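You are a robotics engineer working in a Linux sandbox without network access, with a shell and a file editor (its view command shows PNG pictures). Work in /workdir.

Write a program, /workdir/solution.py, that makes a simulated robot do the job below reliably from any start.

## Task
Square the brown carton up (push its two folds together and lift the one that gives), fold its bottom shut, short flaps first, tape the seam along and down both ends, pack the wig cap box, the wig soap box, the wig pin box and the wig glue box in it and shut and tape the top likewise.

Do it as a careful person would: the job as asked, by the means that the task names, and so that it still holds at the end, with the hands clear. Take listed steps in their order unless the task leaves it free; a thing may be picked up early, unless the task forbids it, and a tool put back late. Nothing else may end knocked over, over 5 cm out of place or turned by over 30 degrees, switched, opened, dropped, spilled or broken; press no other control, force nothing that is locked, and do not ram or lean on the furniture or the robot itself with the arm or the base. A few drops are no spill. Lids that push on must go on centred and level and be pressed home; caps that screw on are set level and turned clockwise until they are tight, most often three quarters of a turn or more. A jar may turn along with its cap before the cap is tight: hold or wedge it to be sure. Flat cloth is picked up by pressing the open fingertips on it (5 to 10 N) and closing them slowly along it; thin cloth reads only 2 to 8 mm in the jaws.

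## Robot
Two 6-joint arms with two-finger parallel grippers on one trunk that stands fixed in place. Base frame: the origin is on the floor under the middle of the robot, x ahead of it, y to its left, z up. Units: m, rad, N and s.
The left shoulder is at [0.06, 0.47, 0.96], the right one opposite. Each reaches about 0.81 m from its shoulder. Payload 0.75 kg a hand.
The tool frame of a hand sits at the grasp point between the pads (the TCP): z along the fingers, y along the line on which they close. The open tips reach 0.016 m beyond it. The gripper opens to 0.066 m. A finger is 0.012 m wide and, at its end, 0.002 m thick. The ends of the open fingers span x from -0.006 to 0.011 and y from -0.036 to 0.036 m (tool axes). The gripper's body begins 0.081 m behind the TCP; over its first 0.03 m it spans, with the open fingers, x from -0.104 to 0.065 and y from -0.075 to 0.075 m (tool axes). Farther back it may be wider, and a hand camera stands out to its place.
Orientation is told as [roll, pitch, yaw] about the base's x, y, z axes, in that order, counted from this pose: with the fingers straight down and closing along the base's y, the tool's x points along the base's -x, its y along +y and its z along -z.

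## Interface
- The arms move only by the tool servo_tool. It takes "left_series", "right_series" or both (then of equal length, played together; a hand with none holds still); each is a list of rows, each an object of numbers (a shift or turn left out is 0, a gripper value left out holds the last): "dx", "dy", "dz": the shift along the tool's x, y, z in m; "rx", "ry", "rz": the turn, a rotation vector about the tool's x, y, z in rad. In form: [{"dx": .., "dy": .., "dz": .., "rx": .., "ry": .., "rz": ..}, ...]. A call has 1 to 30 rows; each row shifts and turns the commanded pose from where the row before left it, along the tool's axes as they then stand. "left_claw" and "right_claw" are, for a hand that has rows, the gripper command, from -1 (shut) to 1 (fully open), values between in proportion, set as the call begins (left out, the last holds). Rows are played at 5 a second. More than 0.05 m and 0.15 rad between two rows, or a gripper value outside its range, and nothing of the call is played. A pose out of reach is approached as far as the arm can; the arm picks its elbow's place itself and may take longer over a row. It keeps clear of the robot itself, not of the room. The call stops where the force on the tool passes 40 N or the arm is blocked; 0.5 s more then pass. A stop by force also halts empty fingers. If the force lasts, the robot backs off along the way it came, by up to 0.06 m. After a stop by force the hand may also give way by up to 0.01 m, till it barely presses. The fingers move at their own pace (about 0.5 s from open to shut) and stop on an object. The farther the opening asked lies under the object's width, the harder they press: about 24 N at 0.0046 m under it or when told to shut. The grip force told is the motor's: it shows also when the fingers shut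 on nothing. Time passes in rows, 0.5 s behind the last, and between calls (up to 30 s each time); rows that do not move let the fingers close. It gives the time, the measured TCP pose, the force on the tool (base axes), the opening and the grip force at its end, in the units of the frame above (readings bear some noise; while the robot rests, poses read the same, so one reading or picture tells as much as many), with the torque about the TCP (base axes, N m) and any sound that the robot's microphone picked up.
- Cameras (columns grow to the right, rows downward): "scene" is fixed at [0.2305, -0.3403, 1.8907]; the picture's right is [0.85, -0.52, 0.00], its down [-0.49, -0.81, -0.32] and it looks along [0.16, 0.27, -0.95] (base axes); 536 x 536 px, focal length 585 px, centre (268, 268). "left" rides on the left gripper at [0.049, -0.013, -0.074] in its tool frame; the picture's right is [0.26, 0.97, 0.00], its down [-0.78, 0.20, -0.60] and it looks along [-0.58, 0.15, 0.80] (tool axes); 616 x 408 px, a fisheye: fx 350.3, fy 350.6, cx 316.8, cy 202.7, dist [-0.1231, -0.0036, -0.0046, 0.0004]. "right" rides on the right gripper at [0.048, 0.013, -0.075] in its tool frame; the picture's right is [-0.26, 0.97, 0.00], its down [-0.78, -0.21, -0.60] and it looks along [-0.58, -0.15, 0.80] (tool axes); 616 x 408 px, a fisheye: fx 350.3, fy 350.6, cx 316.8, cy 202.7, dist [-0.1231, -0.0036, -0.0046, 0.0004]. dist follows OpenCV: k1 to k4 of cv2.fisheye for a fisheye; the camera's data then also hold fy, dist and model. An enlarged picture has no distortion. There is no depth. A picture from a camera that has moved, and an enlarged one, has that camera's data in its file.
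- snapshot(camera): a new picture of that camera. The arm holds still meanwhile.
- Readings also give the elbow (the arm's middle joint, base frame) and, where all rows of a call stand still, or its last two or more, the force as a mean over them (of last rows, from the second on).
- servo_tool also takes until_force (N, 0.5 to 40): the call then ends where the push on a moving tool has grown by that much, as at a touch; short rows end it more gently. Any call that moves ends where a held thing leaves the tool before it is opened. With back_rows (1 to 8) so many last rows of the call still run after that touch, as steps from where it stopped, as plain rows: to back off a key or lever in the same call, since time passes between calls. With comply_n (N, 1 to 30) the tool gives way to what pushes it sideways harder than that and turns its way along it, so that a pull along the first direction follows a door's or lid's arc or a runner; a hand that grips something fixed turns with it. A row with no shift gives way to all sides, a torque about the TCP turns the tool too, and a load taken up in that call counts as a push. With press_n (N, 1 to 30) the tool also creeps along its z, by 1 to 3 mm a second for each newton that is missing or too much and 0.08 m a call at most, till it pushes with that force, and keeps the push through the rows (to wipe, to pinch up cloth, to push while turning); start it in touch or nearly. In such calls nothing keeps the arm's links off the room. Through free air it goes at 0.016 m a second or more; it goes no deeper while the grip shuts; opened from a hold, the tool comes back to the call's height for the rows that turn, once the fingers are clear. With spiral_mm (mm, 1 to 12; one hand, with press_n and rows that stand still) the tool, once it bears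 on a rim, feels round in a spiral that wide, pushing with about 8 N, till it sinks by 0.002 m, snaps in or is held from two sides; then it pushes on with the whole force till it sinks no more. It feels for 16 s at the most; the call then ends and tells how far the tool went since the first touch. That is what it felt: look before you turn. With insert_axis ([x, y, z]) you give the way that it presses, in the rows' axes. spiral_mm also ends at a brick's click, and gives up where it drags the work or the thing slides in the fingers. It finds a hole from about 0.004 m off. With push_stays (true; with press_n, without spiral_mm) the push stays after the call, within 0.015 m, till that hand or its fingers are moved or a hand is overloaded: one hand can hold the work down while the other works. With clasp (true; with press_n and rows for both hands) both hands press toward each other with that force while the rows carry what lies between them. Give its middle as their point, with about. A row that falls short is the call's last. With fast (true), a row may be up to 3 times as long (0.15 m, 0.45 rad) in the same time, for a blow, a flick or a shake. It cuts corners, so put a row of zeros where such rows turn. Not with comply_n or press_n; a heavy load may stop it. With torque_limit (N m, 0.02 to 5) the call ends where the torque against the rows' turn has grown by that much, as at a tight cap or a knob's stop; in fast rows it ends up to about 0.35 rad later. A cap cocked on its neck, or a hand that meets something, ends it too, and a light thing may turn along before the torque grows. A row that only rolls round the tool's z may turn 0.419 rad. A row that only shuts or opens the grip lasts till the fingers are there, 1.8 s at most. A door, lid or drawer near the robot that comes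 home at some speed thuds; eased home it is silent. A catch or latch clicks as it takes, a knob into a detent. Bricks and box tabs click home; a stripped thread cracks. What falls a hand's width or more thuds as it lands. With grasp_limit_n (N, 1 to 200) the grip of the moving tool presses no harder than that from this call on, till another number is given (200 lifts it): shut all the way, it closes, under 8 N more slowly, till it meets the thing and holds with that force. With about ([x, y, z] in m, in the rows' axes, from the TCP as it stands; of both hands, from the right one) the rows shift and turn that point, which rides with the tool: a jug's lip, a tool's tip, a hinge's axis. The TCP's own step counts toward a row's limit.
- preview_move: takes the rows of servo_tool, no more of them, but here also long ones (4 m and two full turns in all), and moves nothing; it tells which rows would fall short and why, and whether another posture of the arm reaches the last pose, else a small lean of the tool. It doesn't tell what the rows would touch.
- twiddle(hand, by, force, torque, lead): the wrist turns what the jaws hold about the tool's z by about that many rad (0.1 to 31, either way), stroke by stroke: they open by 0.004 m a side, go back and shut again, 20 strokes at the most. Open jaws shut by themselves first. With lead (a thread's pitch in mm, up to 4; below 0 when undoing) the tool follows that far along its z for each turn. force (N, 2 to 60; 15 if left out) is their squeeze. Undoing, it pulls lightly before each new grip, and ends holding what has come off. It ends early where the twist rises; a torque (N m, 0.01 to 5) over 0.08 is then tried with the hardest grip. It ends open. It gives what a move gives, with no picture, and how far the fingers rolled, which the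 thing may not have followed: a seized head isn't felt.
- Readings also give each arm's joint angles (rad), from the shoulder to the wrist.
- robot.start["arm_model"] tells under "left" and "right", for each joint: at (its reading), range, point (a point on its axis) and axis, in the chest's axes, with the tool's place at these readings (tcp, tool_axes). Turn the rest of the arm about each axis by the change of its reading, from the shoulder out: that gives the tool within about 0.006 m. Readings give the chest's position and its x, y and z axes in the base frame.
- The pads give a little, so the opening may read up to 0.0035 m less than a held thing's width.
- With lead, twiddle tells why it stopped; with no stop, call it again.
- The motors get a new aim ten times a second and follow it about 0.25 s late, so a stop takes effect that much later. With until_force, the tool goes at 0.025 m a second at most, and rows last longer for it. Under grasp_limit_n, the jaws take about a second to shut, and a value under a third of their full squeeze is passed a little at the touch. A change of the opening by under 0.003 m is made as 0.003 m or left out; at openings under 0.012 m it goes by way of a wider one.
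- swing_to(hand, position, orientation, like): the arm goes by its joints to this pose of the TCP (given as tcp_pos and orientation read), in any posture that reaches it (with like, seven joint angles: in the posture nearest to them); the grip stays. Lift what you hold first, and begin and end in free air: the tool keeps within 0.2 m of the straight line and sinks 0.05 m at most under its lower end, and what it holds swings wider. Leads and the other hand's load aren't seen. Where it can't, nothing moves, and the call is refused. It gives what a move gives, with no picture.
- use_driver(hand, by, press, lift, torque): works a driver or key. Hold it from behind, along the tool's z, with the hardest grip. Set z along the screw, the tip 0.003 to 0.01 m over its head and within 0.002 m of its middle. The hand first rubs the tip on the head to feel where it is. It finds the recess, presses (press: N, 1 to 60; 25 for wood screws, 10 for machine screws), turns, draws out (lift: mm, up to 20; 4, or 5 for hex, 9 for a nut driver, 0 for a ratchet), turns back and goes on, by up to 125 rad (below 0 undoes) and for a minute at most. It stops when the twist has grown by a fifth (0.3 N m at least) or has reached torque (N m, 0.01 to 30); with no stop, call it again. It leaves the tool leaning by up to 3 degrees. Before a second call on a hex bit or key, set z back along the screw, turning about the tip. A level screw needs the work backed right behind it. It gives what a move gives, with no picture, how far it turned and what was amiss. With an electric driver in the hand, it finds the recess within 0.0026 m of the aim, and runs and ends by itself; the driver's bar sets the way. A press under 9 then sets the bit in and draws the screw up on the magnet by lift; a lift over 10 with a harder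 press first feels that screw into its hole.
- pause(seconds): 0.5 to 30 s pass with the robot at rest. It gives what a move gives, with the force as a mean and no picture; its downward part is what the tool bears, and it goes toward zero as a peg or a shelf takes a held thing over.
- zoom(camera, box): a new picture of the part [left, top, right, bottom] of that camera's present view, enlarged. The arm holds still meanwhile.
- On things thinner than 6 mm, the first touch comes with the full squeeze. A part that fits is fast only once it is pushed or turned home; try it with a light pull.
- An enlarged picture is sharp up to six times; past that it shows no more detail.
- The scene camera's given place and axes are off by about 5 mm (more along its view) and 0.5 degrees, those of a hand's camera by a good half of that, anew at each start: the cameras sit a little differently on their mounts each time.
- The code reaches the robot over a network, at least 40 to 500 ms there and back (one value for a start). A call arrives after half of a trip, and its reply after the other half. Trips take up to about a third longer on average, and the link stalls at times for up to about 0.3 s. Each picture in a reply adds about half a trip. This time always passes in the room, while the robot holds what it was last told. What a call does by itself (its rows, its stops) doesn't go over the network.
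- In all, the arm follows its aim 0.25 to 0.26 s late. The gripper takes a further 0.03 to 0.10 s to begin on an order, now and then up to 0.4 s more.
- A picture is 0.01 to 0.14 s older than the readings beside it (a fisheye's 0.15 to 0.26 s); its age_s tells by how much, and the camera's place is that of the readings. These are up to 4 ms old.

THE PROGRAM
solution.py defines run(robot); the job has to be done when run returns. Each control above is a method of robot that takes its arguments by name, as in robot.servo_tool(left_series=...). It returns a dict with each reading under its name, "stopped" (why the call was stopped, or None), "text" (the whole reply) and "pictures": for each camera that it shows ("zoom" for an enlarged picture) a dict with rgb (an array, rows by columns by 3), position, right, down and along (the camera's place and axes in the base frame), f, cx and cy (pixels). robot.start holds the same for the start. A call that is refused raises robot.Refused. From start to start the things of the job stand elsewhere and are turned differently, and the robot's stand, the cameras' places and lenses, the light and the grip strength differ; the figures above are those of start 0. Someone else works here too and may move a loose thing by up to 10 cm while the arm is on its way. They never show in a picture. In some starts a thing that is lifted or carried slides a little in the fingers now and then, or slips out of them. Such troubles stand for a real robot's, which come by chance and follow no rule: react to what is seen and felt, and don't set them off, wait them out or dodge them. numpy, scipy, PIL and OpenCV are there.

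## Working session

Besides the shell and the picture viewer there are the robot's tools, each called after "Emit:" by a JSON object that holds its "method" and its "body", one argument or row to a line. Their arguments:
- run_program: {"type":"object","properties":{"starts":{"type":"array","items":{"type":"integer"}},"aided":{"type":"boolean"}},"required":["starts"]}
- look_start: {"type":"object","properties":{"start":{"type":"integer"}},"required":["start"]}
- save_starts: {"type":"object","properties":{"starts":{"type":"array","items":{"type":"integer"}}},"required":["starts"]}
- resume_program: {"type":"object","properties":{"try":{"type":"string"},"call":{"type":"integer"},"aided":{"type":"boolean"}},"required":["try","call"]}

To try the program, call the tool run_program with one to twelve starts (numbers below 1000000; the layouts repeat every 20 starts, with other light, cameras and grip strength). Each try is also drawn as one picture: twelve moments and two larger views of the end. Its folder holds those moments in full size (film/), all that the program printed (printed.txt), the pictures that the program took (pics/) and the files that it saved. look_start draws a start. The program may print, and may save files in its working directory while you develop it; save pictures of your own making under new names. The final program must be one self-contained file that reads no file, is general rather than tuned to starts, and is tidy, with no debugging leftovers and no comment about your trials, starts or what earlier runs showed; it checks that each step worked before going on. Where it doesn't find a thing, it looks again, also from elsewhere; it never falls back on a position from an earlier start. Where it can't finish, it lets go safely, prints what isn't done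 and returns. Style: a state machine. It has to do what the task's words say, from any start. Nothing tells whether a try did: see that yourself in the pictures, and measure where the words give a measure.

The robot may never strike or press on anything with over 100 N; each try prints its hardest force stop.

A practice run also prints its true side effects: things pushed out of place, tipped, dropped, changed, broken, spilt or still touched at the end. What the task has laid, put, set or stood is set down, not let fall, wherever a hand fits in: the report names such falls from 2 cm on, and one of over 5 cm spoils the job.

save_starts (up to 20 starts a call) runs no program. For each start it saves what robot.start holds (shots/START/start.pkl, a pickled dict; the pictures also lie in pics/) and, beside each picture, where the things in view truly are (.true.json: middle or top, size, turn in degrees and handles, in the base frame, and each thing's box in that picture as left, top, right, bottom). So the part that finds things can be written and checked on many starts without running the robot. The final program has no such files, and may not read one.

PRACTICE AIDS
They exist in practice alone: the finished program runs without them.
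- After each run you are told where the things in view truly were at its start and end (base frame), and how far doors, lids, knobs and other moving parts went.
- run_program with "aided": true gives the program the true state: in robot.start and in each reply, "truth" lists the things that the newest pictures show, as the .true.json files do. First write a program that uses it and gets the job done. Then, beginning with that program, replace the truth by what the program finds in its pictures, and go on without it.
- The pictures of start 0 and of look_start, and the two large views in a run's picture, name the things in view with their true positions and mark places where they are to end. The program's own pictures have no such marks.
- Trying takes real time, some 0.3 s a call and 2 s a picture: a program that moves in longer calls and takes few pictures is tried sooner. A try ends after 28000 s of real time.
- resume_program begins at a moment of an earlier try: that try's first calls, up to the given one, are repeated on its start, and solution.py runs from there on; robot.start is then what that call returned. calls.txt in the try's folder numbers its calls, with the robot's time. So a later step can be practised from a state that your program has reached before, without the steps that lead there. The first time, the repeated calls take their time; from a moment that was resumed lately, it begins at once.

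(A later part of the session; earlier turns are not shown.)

```bash
cd /workdir; cat src/a_base.py src/b_arms.py src/c_carton.py
```

```text
import numpy as np
import cv2
from scipy.optimize import least_squares
from scipy.spatial.transform import Rotation

X, Y, Z = np.eye(3)
HANDS = ("left", "right")
SIDE = {"left": 1.0, "right": -1.0}
DOWN = np.diag([-1.0, 1.0, -1.0])
rad = np.radians


# ---------------------------------------------------------------- geometry

def unit(v):
    v = np.asarray(v, float)
    return v / (np.linalg.norm(v, axis=-1, keepdims=True) + 1e-12)


def rot(axis, angle=1.0):
    return cv2.Rodrigues(np.asarray(axis, float) * angle)[0]


def rotvec(R):
    return Rotation.from_matrix(R).as_rotvec()


def pose(p=(0, 0, 0), R=None):
    T = np.eye(4)
    T[:3, 3] = p
    if R is not None:
        T[:3, :3] = R
    return T


def inv(T):
    return pose(-T[:3, :3].T @ T[:3, 3], T[:3, :3].T)


def apply(T, points):
    return np.asarray(points, float) @ T[:3, :3].T + T[:3, 3]


def shifted(T, d):
    return pose(T[:3, 3] + d, T[:3, :3])


def aim(along, closing):
    """Tool axes with the fingers along one direction, closing as nearly as can be along another."""
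    z = unit(along)
    y = unit(closing - z * (z @ closing))
    return np.column_stack([np.cross(y, z), y, z])


def blend(A, B, t):
    turn = rotvec(A[:3, :3].T @ B[:3, :3])
    return pose(A[:3, 3] * (1 - t) + B[:3, 3] * t, A[:3, :3] @ rot(turn, t))


def gap(A, B):
    return np.linalg.norm(A[:3, 3] - B[:3, 3]), np.linalg.norm(rotvec(A[:3, :3].T @ B[:3, :3]))


def wrap(a, period=2 * np.pi):
    return (a + period / 2) % period - period / 2


# ---------------------------------------------------------------- arm kinematics

UPPER, ELBOW_SET, FOREARM, HAND = 0.3, 0.06, 0.3, 0.2
Q_LOW = np.array([-3.05, -1.81, 0.04, -3.05, -1.83, -3.05])
Q_HIGH = np.array([3.05, 1.22, 3.10, 3.05, 2.19, 3.05])
STRETCHED = 0.5


def shoulder(hand):
    return np.array([0.06, 0.47 * SIDE[hand], 0.96])


def forward(hand, q):
    """Tool pose for six joint angles, all counted as on the right arm."""
    base = rot(Z, q[0])
    fore = base @ rot(Y, q[1] + q[2])
    R = fore @ rot(Z, q[3]) @ rot(Y, q[4]) @ rot(Z, q[5])
    elbow = shoulder(hand) + base @ rot(Y, q[1]) @ [ELBOW_SET, 0, UPPER]
    return pose(elbow + FOREARM * fore[:, 2] + HAND * R[:, 2], R)


def inverse(hand, T, near):
    """Joint angles for a tool pose, in the wrist posture nearest to the given angles."""
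    w = T[:3, 3] - HAND * T[:3, 2] - shoulder(hand)
    upper, bend = np.hypot(UPPER, ELBOW_SET), np.arctan2(ELBOW_SET, UPPER)
    elbow = np.arccos(np.clip((w @ w - upper ** 2 - FOREARM ** 2) / (2 * upper * FOREARM), -1, 1))
    lean = np.arctan2(np.hypot(w[0], w[1]), w[2])
    lean -= np.arctan2(FOREARM * np.sin(elbow), upper + FOREARM * np.cos(elbow))
    arm = [np.arctan2(w[1], w[0]), lean - bend, elbow + bend]
    M = (rot(Z, arm[0]) @ rot(Y, arm[1] + arm[2])).T @ T[:3, :3]
    options = []
    for s in (1, -1):
        wrist = [np.arctan2(s * M[1, 2], s * M[0, 2]), s * np.arccos(np.clip(M[2, 2], -1, 1)),
                 np.arctan2(s * M[2, 1], -s * M[2, 0])]
        q = np.array(arm + wrist)
        options.append(near + wrap(q - near))
    return min(options, key=lambda q: np.abs(q - near).sum())


def follow(hand, q, path):
    """The postures that an arm goes through along a path, beginning with the given one."""
    joints = [q]
    for T in path:
        joints.append(inverse(hand, T, joints[-1]))
    return np.array(joints)


def room(q):
    """How far a posture keeps from the ends of the joints and from a stretched elbow."""
    return min((q - Q_LOW).min(), (Q_HIGH - q).min(), q[2] - STRETCHED)


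def read_pose(reply, hand):
    R = Rotation.from_euler("xyz", reply[hand + "_orientation"]).as_matrix() @ DOWN
    return pose(reply[hand + "_tcp_pos"], R)


def read_joints(reply, hand):
    s = -SIDE[hand]
    return np.array(reply[hand + "_joint angles"])[[0, 1, 3, 4, 5, 6]] * [s, 1, 1, s, 1, s]


def rows_for(start, path):
    rows = []
    for T in path:
        step = inv(start) @ T
        values = np.r_[step[:3, 3], rotvec(step[:3, :3])]
        rows.append(dict(zip(("dx", "dy", "dz", "rx", "ry", "rz"), map(float, values))))
        start = T
    return rows


# ---------------------------------------------------------------- motion

STIFFNESS = np.array([140.0, 110.0, 380.0, 60.0, 120.0, 20.0])
JAW = 0.066
TIP = 0.016
TABLE = 0.74


class Trouble(Exception):
    """A step did not work out."""


def yielding(hand, q, T):
    """How far each joint sags under the arm's weight, and how far its friction holds it back."""
    base, top = rot(Z, q[0]), shoulder(hand)
    out = base[:, 0]
    elbow = top + base @ rot(Y, q[1]) @ [ELBOW_SET, 0, UPPER]
    wrist, palm = T[:3, 3] - HAND * T[:3, 2], T[:3, 3] - 0.1 * T[:3, 2]
    fore = base @ rot(Y, q[1] + q[2])
    droop = np.cross(T[:3, 2], -Z)
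    at_shoulder = ((palm - top) + 0.8 * (wrist - top) + 0.9 * (elbow - top)) @ out
    at_elbow = ((palm - elbow) + 0.6 * (wrist - elbow)) @ out
    sag = [0, 1 + 22.5 * at_shoulder, 14 * at_elbow, 6.5 * droop @ fore[:, 2], 4 * droop @ (fore @ rot(Z, q[3]))[:, 1], 0]
    friction = [3, 6.4 + 14.5 * abs(at_shoulder), 4.6 + 7 * abs(at_elbow), 4.5, 4, 3]
    return np.array(sag) / 1000, np.array(friction) / 1000


def torques(hand, q, T, force):
    """The joint torques with which the tool exerts a force."""
    base, top, tip = rot(Z, q[0]), shoulder(hand), T[:3, 3]
    elbow = top + base @ rot(Y, q[1]) @ [ELBOW_SET, 0, UPPER]
    wrist, fore = tip - HAND * T[:3, 2], base @ rot(Y, q[1] + q[2])
    axes = [Z, base[:, 1], base[:, 1], fore[:, 2], (fore @ rot(Z, q[3]))[:, 1], T[:3, 2]]
    return np.array([a @ np.cross(tip - p, force) for a, p in zip(axes, [top, top, elbow, wrist, wrist, wrist])])


class Arm:
    """What was commanded of one arm and where it is; errors holds its joints' offsets and those of its camera's mount."""

    def __init__(self, hand):
        self.hand = hand
        self.errors = np.zeros(12)
        self.lead = np.zeros(6)
        self.trim = np.zeros(6)
        self.push = np.zeros(3)
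        self.sent = self.goal = self.q = None

    def read(self, reply):
        self.motors = inverse(self.hand, read_pose(reply, self.hand), read_joints(reply, self.hand))
        self.joints = self.motors + self.errors[:6]
        self.at = forward(self.hand, self.joints)
        self.width = reply[self.hand + "_grip_width"]
        self.force = np.array(reply[self.hand + "_contact_force"])

    def motors_for(self, q):
        """The angles to ask of the motors so that the joints come to rest at q."""
        return q - self.errors[:6] - yielding(self.hand, q, forward(self.hand, q))[0]

    def command_for(self, T):
        """The pose to ask for so that the arm, held back by its friction, comes to T."""
        q = inverse(self.hand, T, self.q)
        self.friction = yielding(self.hand, q, T)[1]
        self.lead = np.clip(self.lead + 5.0 * (q - self.q), -self.friction, self.friction)
        self.trim *= np.exp(-np.abs(q - self.q).max() / 0.3)
        self.q, self.goal = q, T
        give = torques(self.hand, q, T, self.push) / STIFFNESS
        return forward(self.hand, self.motors_for(q) + give + self.lead + self.trim)

    def restart(self, sent):
        """Go on from where the arm is, given what it was last commanded."""
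        self.sent, self.goal, self.q = sent, self.at, self.joints
        self.lead, self.trim, self.push = np.zeros(6), np.zeros(6), np.zeros(3)

    def yield_to(self, T):
        """Take the pose at which the arm has been stopped for its goal."""
        self.goal, self.q, self.lead = T, inverse(self.hand, T, self.q), np.zeros(6)

    def miss(self):
        return self.at[:3, 3] - self.goal[:3, 3]


class Body:
    """Both arms, moved along paths that are given in the base frame."""

    def __init__(self, robot):
        self.robot = robot
        self.arms = {hand: Arm(hand) for hand in HANDS}
        self.take(robot.start)

    def __getitem__(self, hand):
        return self.arms[hand]

    def take(self, reply):
        self.reply = reply
        for arm in self.arms.values():
            arm.read(reply)
        return reply

    def correct(self, errors):
        """Reckon with these errors of the arms from now on."""
        for hand, arm in self.arms.items():
            arm.errors = errors[hand]
            arm.read(self.reply)
            arm.restart(arm.sent)

    def swing(self, hand, T, like=None):
        """Go by the joints to a pose; afterwards the commanded pose is known exactly."""
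        arm = self[hand]
        q = arm.motors_for(inverse(hand, T, arm.joints if like is None else like))
        sent = forward(hand, q)
        s = -SIDE[hand]
        angles = Rotation.from_matrix(sent[:3, :3] @ DOWN).as_euler("xyz")
        self.take(self.robot.swing_to(hand=hand, position=sent[:3, 3].tolist(), orientation=angles.tolist(),
                                      like=np.insert(q * [s, 1, 1, s, 1, s], 2, 0.0).tolist()))
        arm.restart(sent)

    def play(self, commands, claws, **options):
        """Send commanded poses as rows, with more rows put in where a step is too long for one."""
        legs = {hand: list(zip([self[hand].sent] + path, path)) for hand, path in commands.items()}
        parts = [int(max(max(d / 0.045, a / 0.14) for d, a in (gap(*leg) for leg in step))) + 1 for step in zip(*legs.values())]
        commands = {hand: [blend(A, B, (k + 1) / n) for (A, B), n in zip(legs[hand], parts) for k in range(n)] for hand in legs}
        count = sum(parts)
        for first in range(0, count, 30):
            call = dict(options)
            for hand, path in commands.items():
                arm, part = self[hand], path[first:first + 30]
                call[hand + "_series"] = rows_for(arm.sent, part)
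                arm.sent = part[-1]
                if hand in claws:
                    call[hand + "_claw"] = float(np.clip(2 * claws[hand] / JAW - 1, -1, 1))
            if self.take(self.robot.servo_tool(**call))["stopped"]:
                for hand in commands:
                    arm = self[hand]
                    arm.restart(forward(hand, arm.motors_for(arm.joints)))
                raise Trouble("the move was stopped: %s" % self.reply["stopped"])

    def move(self, speed=0.12, claws=None, push=None, rows=1, **paths):
        """Run hands through equally many poses, in step with each other.

        push gives the force that a hand is to exert: one for the end of its path, or one for each pose.
        """
        paths = {h: [self[h].goal] + (p if isinstance(p, list) else [p]) for h, p in paths.items()}
        legs = len(next(iter(paths.values()))) - 1
        cost = [max(max(d / (0.2 * speed), a / min(0.1, speed)) for d, a in (gap(p[i], p[i + 1]) for p in paths.values()))
                for i in range(legs)]
        marks = np.r_[0, np.cumsum(np.array(cost) + 1e-6)]
        for slower in (1, 2, 4):
            shares = np.linspace(0, 1, slower * max(int(np.ceil(marks[-1])), rows) + 1)[1:]
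            places = np.interp(shares * marks[-1], marks, np.arange(legs + 1))
            steps = np.minimum(places.astype(int), legs - 1)
            tracks = {h: [blend(p[i], p[i + 1], at - i) for i, at in zip(steps, places)] for h, p in paths.items()}
            joints = np.array([follow(hand, self[hand].q, track) for hand, track in tracks.items()])
            jump = np.abs(np.diff(joints, axis=1)).max()
            if jump < 0.3:
                break
        if jump > 0.45 or min(room(q) for q in joints[:, 1:].reshape(-1, 6)) < 0:
            raise Trouble("an arm can't go through its path")
        commands = {}
        for hand, track in tracks.items():
            arm = self[hand]
            forces = np.vstack([arm.push, (push or {}).get(hand, arm.push)])
            commands[hand] = []
            for at, T in zip(places if len(forces) > 2 else shares, track):
                arm.push = np.array([np.interp(at, np.arange(len(forces)), f) for f in forces.T])
                commands[hand].append(arm.command_for(T))
        self.play(commands, claws or {})

    def settle(self, *hands, within=0.0015, tries=3):
        """Work off what the free hands still lack of their goals."""
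        for _ in range(tries):
            commands = {}
            for hand in hands:
                arm = self[hand]
                if np.linalg.norm(arm.miss()) > within:
                    lack = arm.q - arm.joints
                    turned = (lack * arm.lead < 0) & (np.abs(lack) > 0.002)
                    arm.trim += np.clip(lack, -0.03, 0.03) * np.where(turned, 0.5, 1.0)
                    arm.lead = np.where(turned, np.sign(lack) * arm.friction * 0.8, arm.lead)
                    commands[hand] = [arm.command_for(arm.goal)] * 2
            if not commands:
                return
            self.play(commands, {})

    def grip(self, rows=4, limit=None, **widths):
        options = {} if limit is None else {"grasp_limit_n": limit}
        self.play({hand: [self[hand].sent] * rows for hand in widths}, widths, **options)

    def touch(self, hand, way, most, first=0.004, step=0.004, lag=0.0035):
        """Creep on until the hand stays behind its goal; returns the pose at which it bears."""
        arm = self[hand]
        start, slack, gone = arm.goal, arm.miss() @ way, first
        while gone < most + step:
            self.move(0.03, **{hand: shifted(start, way * gone)})
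            if arm.miss() @ way < min(slack, 0.0) - lag:
                reached = (arm.at[:3, 3] - start[:3, 3]) @ way
                return shifted(start, way * reached)
            gone += step
        return None
# ---------------------------------------------------------------- the carton

LENGTH, WIDTH, HEIGHT, FLAP, CARD = 0.22, 0.15, 0.101, 0.076, 0.0035
WALLS = ("front", "left", "back", "right")
ENDS = {"lower": -1.0, "upper": 1.0}
FLAPS = [(wall, end) for end in ENDS for wall in WALLS]


class Carton:
    """Pose and shape. Its x runs along the seams to the left, its y from front to back wall, its z along the tube."""

    def __init__(self, T, corner=np.pi / 2, flaps=(0,) * 8):
        self.T, self.corner, self.flaps = T, corner, np.array(flaps, float)

    def at(self, T):
        return Carton(T, self.corner, self.flaps)

    def folded(self, walls, angle):
        """The same carton with the upper flaps of some walls at another angle."""
        flaps = self.flaps.copy()
        flaps[[FLAPS.index((wall, "upper")) for wall in walls]] = angle
        return Carton(self.T, self.corner, flaps)

    def flipped(self):
        """The same carton, told with its two ends swapped."""
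        return Carton(self.T @ np.diag([1.0, -1, -1, 1]), np.pi - self.corner, self.flaps[[6, 5, 4, 7, 2, 1, 0, 3]])

    def facing(self, heading):
        """The same carton, told with its x within a quarter turn of a heading."""
        if self.T[:3, 0] @ rot(Z, heading)[:, 0] > 0:
            return self
        return Carton(self.T @ np.diag([-1.0, -1, 1, 1]), self.corner, self.flaps[[2, 3, 0, 1, 6, 7, 4, 5]])

    def panels(self):
        """By name: a frame at the middle (x along the hinge, z out of the carton) and the half sizes."""
        slant = np.array([-np.cos(self.corner), np.sin(self.corner), 0])
        found = {}
        for wall, along, middle, size, half in (("front", X, -slant * WIDTH / 2, LENGTH, HEIGHT / 2),
                                                ("left", slant, X * LENGTH / 2, WIDTH, HEIGHT / 2 - CARD),
                                                ("back", -X, slant * WIDTH / 2, LENGTH, HEIGHT / 2),
                                                ("right", -slant, -X * LENGTH / 2, WIDTH, HEIGHT / 2 - CARD)):
            out = np.array([along[1], -along[0], 0])
            middle = middle + out * CARD / 2
            found[wall] = self.T @ pose(middle, np.array([along, Z, out]).T), np.array([size / 2, half, CARD / 2])
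            for end, s in ENDS.items():
                angle = self.flaps[FLAPS.index((wall, end))]
                reach = s * Z * np.cos(angle) - out * np.sin(angle)
                axes = np.array([s * along, reach, out * np.cos(angle) + s * Z * np.sin(angle)]).T
                found[wall, end] = (self.T @ pose(middle + s * half * Z + reach * FLAP / 2, axes),
                                    np.array([size / 2 - 0.001, FLAP / 2, CARD / 2]))
        return found

    def blocks(self, but=()):
        return [panel for name, panel in self.panels().items() if name not in but]

    def corners(self):
        signs = np.array([(i, j, k) for i in (-1, 1) for j in (-1, 1) for k in (-1, 1)])
        return np.concatenate([apply(T, signs * half) for T, half in self.blocks()])

    def on_table(self, R, place, lift=0.0):
        """The same carton turned to these axes, its middle over a place and its lowest edge on the table."""
        low = self.at(pose(R=R)).corners()[:, 2].min()
        return self.at(pose([place[0], place[1], TABLE + lift - low], R))

    def on_flap(self, wall, r, off=0.0):
        """A point on the outside of an upper flap, this far from the middle of its hinge."""
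        return apply(self.panels()[wall, "upper"][0], [0, r - FLAP / 2, CARD / 2 + off])
```

```bash
cd /workdir; cat src/d_plan.py src/e_eyes.py src/f_edges.py src/g_colours.py
```

```text
# ---------------------------------------------------------------- keeping clear

def hand_balls(hand, width):
    """The hand as balls (x, y, z, radius) in its tool frame; the fingertips come first."""
    balls = []
    for back in (3, 11, 20, 30, 42, 55, 68, 80):
        radius, half = min(2.5 + 0.1 * back, 9), min(5.3 + 0.27 * back, 27)
        across = 500 * width + min(1 + 0.44 * back, 27) - radius
        balls += [(x * (half - radius), s * across, back, radius) for s in (-1, 1) for x in (-1, 1)]
    balls += [(x, y, 102, 13) for x in (-8, 8) for y in np.linspace(-63, 63, 8)]
    balls += [(52, -13 * SIDE[hand], 95, 16), (34, -13 * SIDE[hand], 108, 12), (-42, 0, 140, 15)]
    balls += [(x, y, back, 16) for x in (-70, -90) for y in (-10, 10) for back in (133, 146)]
    balls += [(0, 0, back, 32) for back in (132, 160, 188, 216)]
    return np.array(balls) * [0.001, 0.001, -0.001, 0.001] + [0, 0, TIP, 0]


FINGERTIPS = 16


def arm_balls(hand, q, T, shape):
    """Centres and radii of hand and forearm for a row of postures."""
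    lean = q[:, 1] + q[:, 2]
    fore = np.stack([np.cos(q[:, 0]) * np.sin(lean), np.sin(q[:, 0]) * np.sin(lean), np.cos(lean)], -1)
    wrist = T[:, :3, 3] - HAND * T[:, :3, 2]
    links = wrist[:, None] - fore[:, None] * np.linspace(0.04, FOREARM, 6)[:, None]
    centres = np.einsum("nij,bj->nbi", T[:, :3, :3], shape[:, :3]) + T[:, None, :3, 3]
    return np.concatenate([centres, links], 1), np.r_[shape[:, 3], np.full(6, 0.035)]


def distances(points, blocks):
    """How far each point lies from the nearest of some blocks, given as (frame, half sizes)."""
    if not blocks:
        return np.full(points.shape[:-1], np.inf)
    frames, halves = np.array([b[0] for b in blocks]), np.array([b[1] for b in blocks])
    axes = frames[:, :3, :3].transpose(1, 0, 2).reshape(3, -1)
    origins = np.einsum("mi,mij->mj", frames[:, :3, 3], frames[:, :3, :3])
    beyond = np.abs((points @ axes).reshape(*points.shape[:-1], -1, 3) - origins) - halves
    return (np.linalg.norm(np.maximum(beyond, 0), axis=-1) + np.minimum(beyond.max(-1), 0)).min(-1)


def block(low, high):
    low, high = np.array(low, float), np.array(high, float)
    return pose((low + high) / 2), (high - low) / 2


TRUNK = [block((-0.4, -0.7, 0.3), (0.16, 0.7, 0.89))]
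TABLE_TOP = block((-1, -2, 0), (2, 2, TABLE))


def postures(hand, T):
    """Joint angles for a row of poses: with the wrist bent one way, and bent the other."""
    w = T[:, :3, 3] - HAND * T[:, :3, 2] - shoulder(hand)
    upper, bend = np.hypot(UPPER, ELBOW_SET), np.arctan2(ELBOW_SET, UPPER)
    cosine = ((w * w).sum(1) - upper ** 2 - FOREARM ** 2) / (2 * upper * FOREARM)
    elbow = np.arccos(np.clip(cosine, -1, 1))
    lean = np.arctan2(np.hypot(w[:, 0], w[:, 1]), w[:, 2])
    lean -= np.arctan2(FOREARM * np.sin(elbow), upper + FOREARM * np.cos(elbow))
    arm = [np.arctan2(w[:, 1], w[:, 0]), lean - bend, elbow + bend - np.maximum(cosine - 1, 0)]
    fore = Rotation.from_euler("ZY", np.column_stack([arm[0], lean + elbow])).as_matrix()
    M = fore.transpose(0, 2, 1) @ T[:, :3, :3]
    return [np.column_stack(arm + [np.arctan2(s * M[:, 1, 2], s * M[:, 0, 2]), s * np.arccos(np.clip(M[:, 2, 2], -1, 1)),
                                   np.arctan2(s * M[:, 2, 1], -s * M[:, 2, 0])]) for s in (1, -1)]


def strain(q):
    """A cost for a row of postures; from 100 on they can't be gone through."""
    ends = np.minimum(q - Q_LOW, Q_HIGH - q).min()
    elbow, wrist = q[:, 2].min() - STRETCHED, np.abs(q[:, 4]).min()
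    jump = np.abs(np.diff(q, axis=0)).max() if len(q) > 1 else 0
    lack = max(0.08 - ends, 0.04 - elbow, 0.15 - wrist, jump - 1.2)
    return (100 + 100 * lack if lack > 0 else 0) + sum(
        weight * max(0, 1 - value / ample) ** 2 for weight, value, ample in ((4, ends, 0.5), (6, elbow, 0.6), (5, wrist, 0.6)))


def dense(path, step=0.02, turn=0.15):
    """A path with poses filled in, and for each of them the number of the nearest given pose."""
    poses, numbers = [path[0]], [0]
    for i, (A, B) in enumerate(zip(path, path[1:])):
        far, angle = gap(A, B)
        count = int(max(far / step, angle / turn)) + 1
        poses += [blend(A, B, (k + 1) / count) for k in range(count)]
        numbers += [i + round((k + 1) / count) for k in range(count)]
    return np.array(poses), np.array(numbers)


def arm_blocks(hand, q, width):
    """An arm as blocks, for the other one to keep clear of."""
    T = forward(hand, q)
    parts = [((0, 0, 17), (11, 500 * width + 10, 18)), ((0, 0, 62), (26, 500 * width + 26, 27)), ((0, 0, 102), (21, 76, 13)),
             ((45, -13 * SIDE[hand], 100), (22, 16, 20)), ((-68, 0, 139), (38, 26, 22)), ((0, 0, 180), (32, 32, 68))]
    blocks = [(T @ pose(np.array(at) * [0.001, 0.001, -0.001] + TIP * Z), np.array(half) / 1000) for at, half in parts]
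    fore = rot(Z, q[0]) @ rot(Y, q[1] + q[2])
    return blocks + [(pose(T[:3, 3] - HAND * T[:3, 2] - fore[:, 2] * FOREARM / 2, fore), np.array([0.035, 0.035, 0.18]))]


def gaps(hand, q, T, shape, blocks, skip=0):
    """The least gap between the arm and the blocks in each of some postures."""
    centres, radii = arm_balls(hand, q, T, shape)
    return (distances(centres[:, skip:], blocks) - radii[skip:]).min(1)


def tight(room_left, ample):
    return 8 * max(0, 1 - room_left / ample) ** 2


class Way:
    """A path for one hand, with the joint angles that go with it and its cost."""

    def __init__(self, hand, key, path, q, cost):
        self.hand, self.key, self.path, self.q, self.cost = hand, key, path, q, cost
        self.gap = self.graze = np.inf


def choose(hand, options, shape, fixed, scenes=None, near=None, ample=0.02):
    """The best of some paths, given as (key, cost, poses).

    scenes gives, for a key, two lists of blocks for each pose: those to keep clear of, and those that the fingertips work on.
    """
    ways = []
    for key, cost, path in options:
        for q in postures(hand, np.array(path)):
            away = 0 if near is None else 0.2 * np.abs(q[0] - near)[3:].sum()
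            ways.append(Way(hand, key, path, q, cost + strain(q) + away))
    ways.sort(key=lambda way: way.cost)
    best = None
    for way in ways:
        if best is not None and way.cost >= best.cost:
            break
        T, bare = np.array(way.path), way.cost
        way.gap = min(gaps(hand, way.q, T, shape, fixed).min(), gaps(hand, way.q, T, shape, [TABLE_TOP], 2 * FINGERTIPS).min())
        way.cost = bare + tight(way.gap, ample)
        for i, (avoided, touched) in list(enumerate(scenes(way.key) if scenes else []))[::-1]:
            if best is not None and way.cost >= best.cost:
                break
            way.gap = min(way.gap, gaps(hand, way.q[i:i + 1], T[i:i + 1], shape, avoided)[0])
            way.graze = min(way.graze, gaps(hand, way.q[i:i + 1], T[i:i + 1], shape, touched, FINGERTIPS)[0])
            way.cost = bare + tight(way.gap, ample) + tight(way.graze + 0.004, 0.012) / 2
        if best is None or way.cost < best.cost:
            best = way
    return best


def detours(hand, start, goal, shape, blocks):
    """Ways from one posture to another: straight away, a swing by the joints, and straight in; the best first."""
    def straight(q, rise, inward):
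        T = forward(hand, q)
        back = unit((shoulder(hand) - T[:3, 3]) * [1, 1, 0])
        if rise + inward == 0:
            return 0, q
        poses = dense([T, shifted(T, rise * Z + inward * back)])[0]
        Q = follow(hand, q, poses[1:])
        clear = gaps(hand, Q, poses, shape, blocks)
        stuck = min(room(p) for p in Q[1:]) < 0.02 or np.abs(np.diff(Q, axis=0)).max() > 0.4
        return 0.6 + 4 * (rise + inward) + 100 * stuck + 3 * tight(clear[1:].min() + 0.002 - min(clear[0], 0), min(max(clear[0], 0.004), 0.02)), Q[-1]

    def swung(*through):
        cost = 0
        for a, b in zip(through, through[1:]):
            Q = np.linspace(a, b, int(np.abs(b - a).max() / 0.08) + 2)
            T = np.array([forward(hand, q) for q in Q])
            chord = np.linspace(T[0, :3, 3], T[-1, :3, 3], len(T))
            strays = np.linalg.norm(T[:, :3, 3] - chord, axis=1).max() > 0.18 or T[:, 2, 3].min() < chord[:, 2].min() - 0.04
            cost += 0.5 + 50 * strays + 3 * tight(gaps(hand, Q, T, shape, blocks).min(), 0.045)
        return cost

    steps = ((0, 0), (0.04, 0), (0.08, 0.03), (0.14, 0.08), (0.2, 0.12), (0.03, 0.08), (0.08, 0.16), (0.3, 0.15))
    outs, ins = ([straight(q, *step) for step in steps] for q in (start, goal))
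    found = []
    for cost, a, b in sorted(((c + d, a, b) for c, a in outs for d, b in ins), key=lambda way: way[0]):
        if found and cost + 0.5 > min(way[0] for way in found) + 0.5:
            break
        found.append((cost + swung(a, b), [a, b]))
        if found[-1][0] > cost + 2:
            middle = np.r_[0.6 * (a[0] + b[0]) / 2, -0.5, 1.7, (a[3:] + b[3:]) / 2]
            found.append((cost + swung(a, middle, b), [a, middle, b]))
    return sorted(found, key=lambda way: way[0])




# ---------------------------------------------------------------- pictures

class View:
    """A picture from a hand's camera, whose axes are the picture's right, its down and the line of sight."""

    def __init__(self, picture, arm):
        self.rgb, self.hand, self.motors, self.width = picture["rgb"], arm.hand, arm.motors, arm.width
        axes = Rotation.from_matrix(np.column_stack([picture[name] for name in ("right", "down", "along")])).as_matrix()
        self.mount = inv(forward(arm.hand, arm.motors)) @ pose(picture["position"], axes)
        self.focal = np.array([picture["f"], picture.get("fy", picture["f"])])
        self.centre = np.array([picture["cx"], picture["cy"]]) - 0.5
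        self.angles = np.linspace(0, 1.25, 500)
        self.radii = self.angles * (1 + sum(k * self.angles ** (2 * i + 2) for i, k in enumerate(picture["dist"])))
        self.T = self.placed(arm.errors)

    def placed(self, errors):
        return forward(self.hand, self.motors + errors[:6]) @ pose(errors[6:9], rot(errors[9:])) @ self.mount

    def pixels(self, points):
        """Column and row at which points show; far outside of the picture for those behind the camera."""
        local = (points - self.T[:3, 3]) @ self.T[:3, :3]
        aside = np.hypot(local[..., 0], local[..., 1]) + 1e-12
        radius = np.interp(np.arctan2(aside, local[..., 2]), self.angles, self.radii, right=9.0)
        return self.centre + self.focal * local[..., :2] * (radius / aside)[..., None]

    def rays(self, pixels):
        """The directions of pixels, in the camera's axes."""
        plane = (pixels - self.centre) / self.focal
        radius = np.linalg.norm(plane, axis=-1, keepdims=True) + 1e-12
        angle = np.interp(radius, self.radii, self.angles)
        return np.concatenate([plane / radius * np.sin(angle), np.cos(angle)], -1)


WOOD = np.float32([205, 162, 114])


def white_balance(views):
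    """The gains that give the wood in some pictures of the table its usual colour."""
    pixels = np.concatenate([view.rgb[::4, ::4].reshape(-1, 3) for view in views]).astype(np.float32)
    red, green, blue = pixels.T
    return WOOD / np.median(pixels[(red > 110) & (red > 1.1 * green) & (green > 1.22 * blue)], 0)


def read_out(picture, pixels):
    """A picture's values at a two-dimensional array of places; zero outside of it."""
    return cv2.remap(picture, pixels.astype(np.float32), None, cv2.INTER_LINEAR)


# ---------------------------------------------------------------- finding the arms' own errors

USUAL_ERRORS = np.r_[rad([0.8, 0.6, 0.8, 2.5, 2.5, 3]), [0.003] * 3, [0.004] * 3]


def marks(view):
    """Distinct spots of a picture: their pixels, and descriptions to know them again by."""
    grey = cv2.resize(cv2.cvtColor(view.rgb, cv2.COLOR_RGB2GRAY), None, fx=2, fy=2, interpolation=cv2.INTER_CUBIC)
    spots, looks = cv2.SIFT_create(2000, contrastThreshold=0.02).detectAndCompute(grey, None)
    return np.array([spot.pt for spot in spots]) / 2 - 0.375, np.sqrt(looks / (looks.sum(1, keepdims=True) + 1e-6))


class Sightings:
    """Spots that show in two of some views, each with the numbers of these views and its rays from them."""

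    def __init__(self, views, most=70):
        found, rows = [marks(view) for view in views], []
        for a, b in zip(*np.triu_indices(len(views), 1)):
            likeness = found[a][1] @ found[b][1].T
            best = likeness.argmax(1)
            second, first = np.partition(likeness, -2, axis=1)[:, -2:].T
            sure = (1 - first < 0.6 * (1 - second)) & (likeness.argmax(0)[best] == np.arange(len(best)))
            here, there = found[a][0][sure], found[b][0][best[sure]]
            picks = np.random.default_rng(0).permutation(np.flatnonzero(np.linalg.norm(here - there, axis=1) > 4))[:most]
            rows.append(np.c_[np.tile([a, b], (len(picks), 1)), views[a].rays(here[picks]), views[b].rays(there[picks])])
        rows = np.concatenate(rows)
        self.views, self.pairs, self.rays = views, rows[:, :2].astype(int), rows[:, 2:].reshape(-1, 2, 3)

    def lines(self, errors):
        cameras = np.array([view.placed(errors[view.hand]) for view in self.views])[self.pairs]
        return cameras[..., :3, 3], np.einsum("npij,npj->npi", cameras[..., :3, :3], self.rays)

    def misses(self, errors):
        """The angle by which the two rays of each spot pass each other."""
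        origins, rays = self.lines(errors)
        base = unit(origins[:, 1] - origins[:, 0])
        spread = (np.cross(rays, base[:, None]) ** 2).sum((1, 2))
        return (np.cross(rays[:, 0], rays[:, 1]) * base).sum(1) / np.sqrt(spread + 1e-4)

    def fit(self):
        """The errors of the arms that make the rays meet, and how many pairs of rays then do."""
        def named(values):
            return dict(zip(HANDS, values.reshape(2, -1) * USUAL_ERRORS))

        def cost(values, scale):
            miss = self.misses(named(values)) / scale
            return np.r_[0.5 * np.sign(miss) * np.sqrt(np.log1p(miss ** 2)), values]

        values = np.zeros(2 * len(USUAL_ERRORS))
        for scale in (0.03, 0.008, 0.002, 0.001):
            values = least_squares(cost, values, args=(scale,), max_nfev=12).x
        return named(values), int((np.abs(self.misses(named(values))) < 0.002).sum())

    def points(self, errors):
        """Where the spots are, as far as their rays meet at a good angle."""
        origins, rays = self.lines(errors)
        normal = np.cross(rays[:, 0], rays[:, 1])
        far = (np.cross(origins[:, 1] - origins[:, 0], rays[:, 1]) * normal).sum(1) / (normal ** 2).sum(1)
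        good = (np.abs(self.misses(errors)) < 0.002) & (np.linalg.norm(normal, axis=1) > 0.15) & (far > 0.1)
        return (origins[:, 0] + far[:, None] * rays[:, 0])[good]


# ---------------------------------------------------------------- fitting outlines to the edges in pictures

DIRECTIONS = 12
PEN,PRI=0.03,8
COARSE, MIDDLING, FINE = 4.5, 2.2, 1.0


def blur(picture, sigma):
    return cv2.GaussianBlur(picture, (0, 0), sigma)


def disc(radius):
    return cv2.getStructuringElement(cv2.MORPH_ELLIPSE, (2 * radius + 1,) * 2)


def greyish(view):
    """The parts of a picture that show the robot itself, or nothing."""
    r, _, b = blur(view.rgb.astype(np.float32) * view.gains, 1.2).transpose(2, 0, 1)
    return (r < 1.25 * b + 8) & (r < 125)


class Edges:
    """How much more clearly than its neighbourhood each pixel of a view lies on an edge, by direction and coarseness."""

    def __init__(self, view):
        self.view = view
        picture = blur(np.log(view.rgb.astype(np.float32) + 15), 0.8)
        across, down = (cv2.Sobel(picture, -1, *order, scale=0.125) for order in ((1, 0), (0, 1)))
        free = cv2.dilate(cv2.morphologyEx(greyish(view).astype(np.uint8), cv2.MORPH_OPEN, disc(4)), disc(4)) == 0
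        u, v = np.mgrid[-9:10, -9:10][::-1]
        self.maps = {size: [] for size in (COARSE, MIDDLING, FINE)}
        for angle in np.arange(DIRECTIONS) * np.pi / DIRECTIONS:
            c, s = float(np.cos(angle)), float(np.sin(angle))
            stroke = np.exp(-((u * c + v * s) / 4.0) ** 2 / 2 - ((v * c - u * s) / 0.5) ** 2 / 2).astype(np.float32)
            slope = cv2.filter2D(down * c - across * s, -1, stroke / stroke.sum())
            sharp = np.sqrt(((slope - 0.8 * blur(slope, 2.5)) ** 2).mean(2))
            clear = sharp ** 2 / (sharp ** 2 + 0.012 ** 2) * free
            for size, maps in self.maps.items():
                maps.append((blur(clear, 0.7 * size) - blur(clear, 3 * size) / np.maximum(blur(free.astype(np.float32), 3 * size), 0.2)) * free)
        self.maps = {size: np.pad(np.array(maps), ((0, 0), (1, 1), (1, 1))) for size, maps in self.maps.items()}

    def support(self, points, steps, size, shifts):
        """The length in pixels of some short pieces of outline, and how much of it lies on edges for each shift.

        Pieces that cover each other count once.
        """
        middle, ahead = self.view.pixels(np.array([points, points + steps / 2])).astype(np.float32)
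        length, way = 2 * np.linalg.norm(ahead - middle, axis=1), unit(ahead - middle).astype(np.float32)
        normal = way[:, ::-1] * np.float32([-1, 1])
        along, aside = (np.abs(axis @ middle.T - (axis * middle).sum(1, keepdims=True)) for axis in (way, normal))
        shared = np.clip((length + length[:, None]) / 2 - along, 0, np.minimum(length, length[:, None]))
        covered = (shared * np.clip(1.3 - aside / (2.5 * size), 0, 1) * (np.abs(way @ way.T) > 0.96)).sum(1)
        length = length ** 2 / (covered + 1e-6)
        maps = self.maps[size]
        at = np.clip(self.view.pixels(points + shifts[:, None]) + 1, 0, np.array(maps.shape[:0:-1]) - 1)
        at[..., 1] += np.round(np.arctan2(way[:, 1], way[:, 0]) / np.pi * DIRECTIONS) % DIRECTIONS * maps.shape[1]
        return length.sum(), read_out(maps.reshape(-1, maps.shape[2]), at) @ length


def rims(blocks, eye, step=0.016):
    """The edges of flat blocks that face an eye, in short pieces: their middles, and the vectors along them."""
    points, steps = [], []
    for T, half in blocks:
        local = (eye - T[:3, 3]) @ T[:3, :3]
        face = np.sign(local[2]) * half[2] * T[:3, 2]
        for along, aside in ((0, 1), (1, 0)):
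            count = int(2 * half[along] / step) + 1
            run = np.outer((2 * np.arange(count) + 1) / count - 1, half[along] * T[:3, along]) + T[:3, 3]
            side = np.sign(local[aside]) * half[aside] * T[:3, aside]
            lines = [face + side, face - side] + [side - face] * bool(abs(local[aside]) > half[aside])
            points += [run + line for line in lines]
            steps.append(np.tile(2 * half[along] / count * T[:3, along], (len(lines) * count, 1)))
    return np.concatenate(points), np.concatenate(steps)


def in_sight(points, eye, blocks):
    """Which points no flat block hides from an eye."""
    frames, halves = np.array([inv(T) for T, _ in blocks]), np.array([half for _, half in blocks])
    near = np.einsum("mij,nj->nmi", frames[:, :3, :3], points) + frames[:, :3, 3]
    way = np.einsum("mij,nj->nmi", frames[:, :3, :3], unit(eye - points))
    far = -near[..., 2] / (way[..., 2] + 1e-9)
    within = (np.abs(near + far[..., None] * way)[..., :2] < halves[:, :2] + 0.0012).all(-1)
    return ~(within & (far > 0.0005)).any(1)


def outline_support(edges, blocks, size, shifts=np.zeros((1, 3))):
    """The length in sight of the blocks' outlines in some views, and how much of it lies on edges for each shift."""
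    total, found = 0.0, np.zeros(len(shifts))
    for picture in edges:
        points, steps = rims(blocks, picture.view.T[:3, 3])
        seen = in_sight(points, picture.view.T[:3, 3], blocks)
        length, support = picture.support(points[seen], steps[seen], size, shifts)
        total, found = total + length, found + support
    return total, found


def climb(score, values, steps, rounds=3):
    """The values near the given ones that score best, found by trying steps that get smaller."""
    values, best = np.array(values, float), score(values)
    for scale in 0.5 ** np.arange(rounds):
        for _ in range(6):
            before = best
            for step in np.diag(steps * scale)[np.flatnonzero(steps)]:
                for trial in (values + step, values - step):
                    gained = score(trial)
                    if gained > best:
                        values, best = trial, gained
                        break
            if best == before:
                break
    return values, best


def grid(reach, step):
    run = np.arange(-round(reach / step), round(reach / step) + 1) * step
    return np.array([(x, y, 0) for x in run for y in run])


def fit_carton(edges, guess, reach=0.03, turn=rad(15)):
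    """The carton that fits some views best, resting on the table as a guess does, and the share of its outline that shows."""
    def made(values):
        x, y, heading, corner = values[:4]
        return Carton(guess.T, corner, np.r_[guess.flaps[:4], values[4:]]).on_table(rot(Z, heading) @ guess.T[:3, :3], (x, y))

    def score(size):
        def scored(values):
            length, support = outline_support(edges, made(values).blocks(), size)
            return support[0] - PEN * length - PRI * np.abs(values - start)[3:].sum()
        return scored

    start = np.r_[guess.T[:2, 3], 0, guess.corner, guess.flaps[4:]]
    shifts, tops = grid(reach, 0.005), []
    for heading in np.linspace(-turn, turn, 2 * round(turn / rad(3)) + 1):
        values = start + heading * np.eye(8)[2]
        support = outline_support(edges, made(values).blocks(), COARSE, shifts)[1]
        tops.append((support.max(), values + np.r_[shifts[support.argmax(), :2], np.zeros(6)]))
    values = max(tops, key=lambda top: top[0])[1]
    rigid = np.r_[0.003, 0.003, rad(2), rad(2), np.zeros(4)]
    values = climb(score(MIDDLING), values, rigid, 1)[0]
    for flap, most in zip(np.eye(8)[[4, 6, 5, 7]], (90, 90, 114, 114)) if guess.T[2, 2] > 0.9 else []:
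        values = max((values + flap * (angle - values @ flap) for angle in rad(np.arange(most, -55, -4))), key=score(MIDDLING))
    values = climb(score(FINE), values, rigid * 0.6 + rad(2) * (rigid == 0) * (guess.T[2, 2] > 0.9), 2)[0]
    length, support = outline_support(edges, made(values).blocks(), FINE)
    return made(values), support[0] / length


# ---------------------------------------------------------------- finding things by their colours

def colours(view):
    """Per pixel and against the wood: how much more pink than green it is, how much cooler, and how bright."""
    red, green, blue = np.log(blur(view.rgb.astype(np.float32) * view.gains, 0.8) + 6).transpose(2, 0, 1) - np.log(WOOD + 6)[:, None, None]
    return 0.85 * (red - green) + 0.5 * (blue - green), 0.85 * (blue - green) - 0.5 * (red - green), np.maximum(red, green)


def plan_places(z, step):
    x, y = np.meshgrid(np.arange(0.15, 0.85, step), np.arange(-0.6, 0.8, step), indexing="ij")
    return np.stack([x, y, np.full(x.shape, z)], -1)
```

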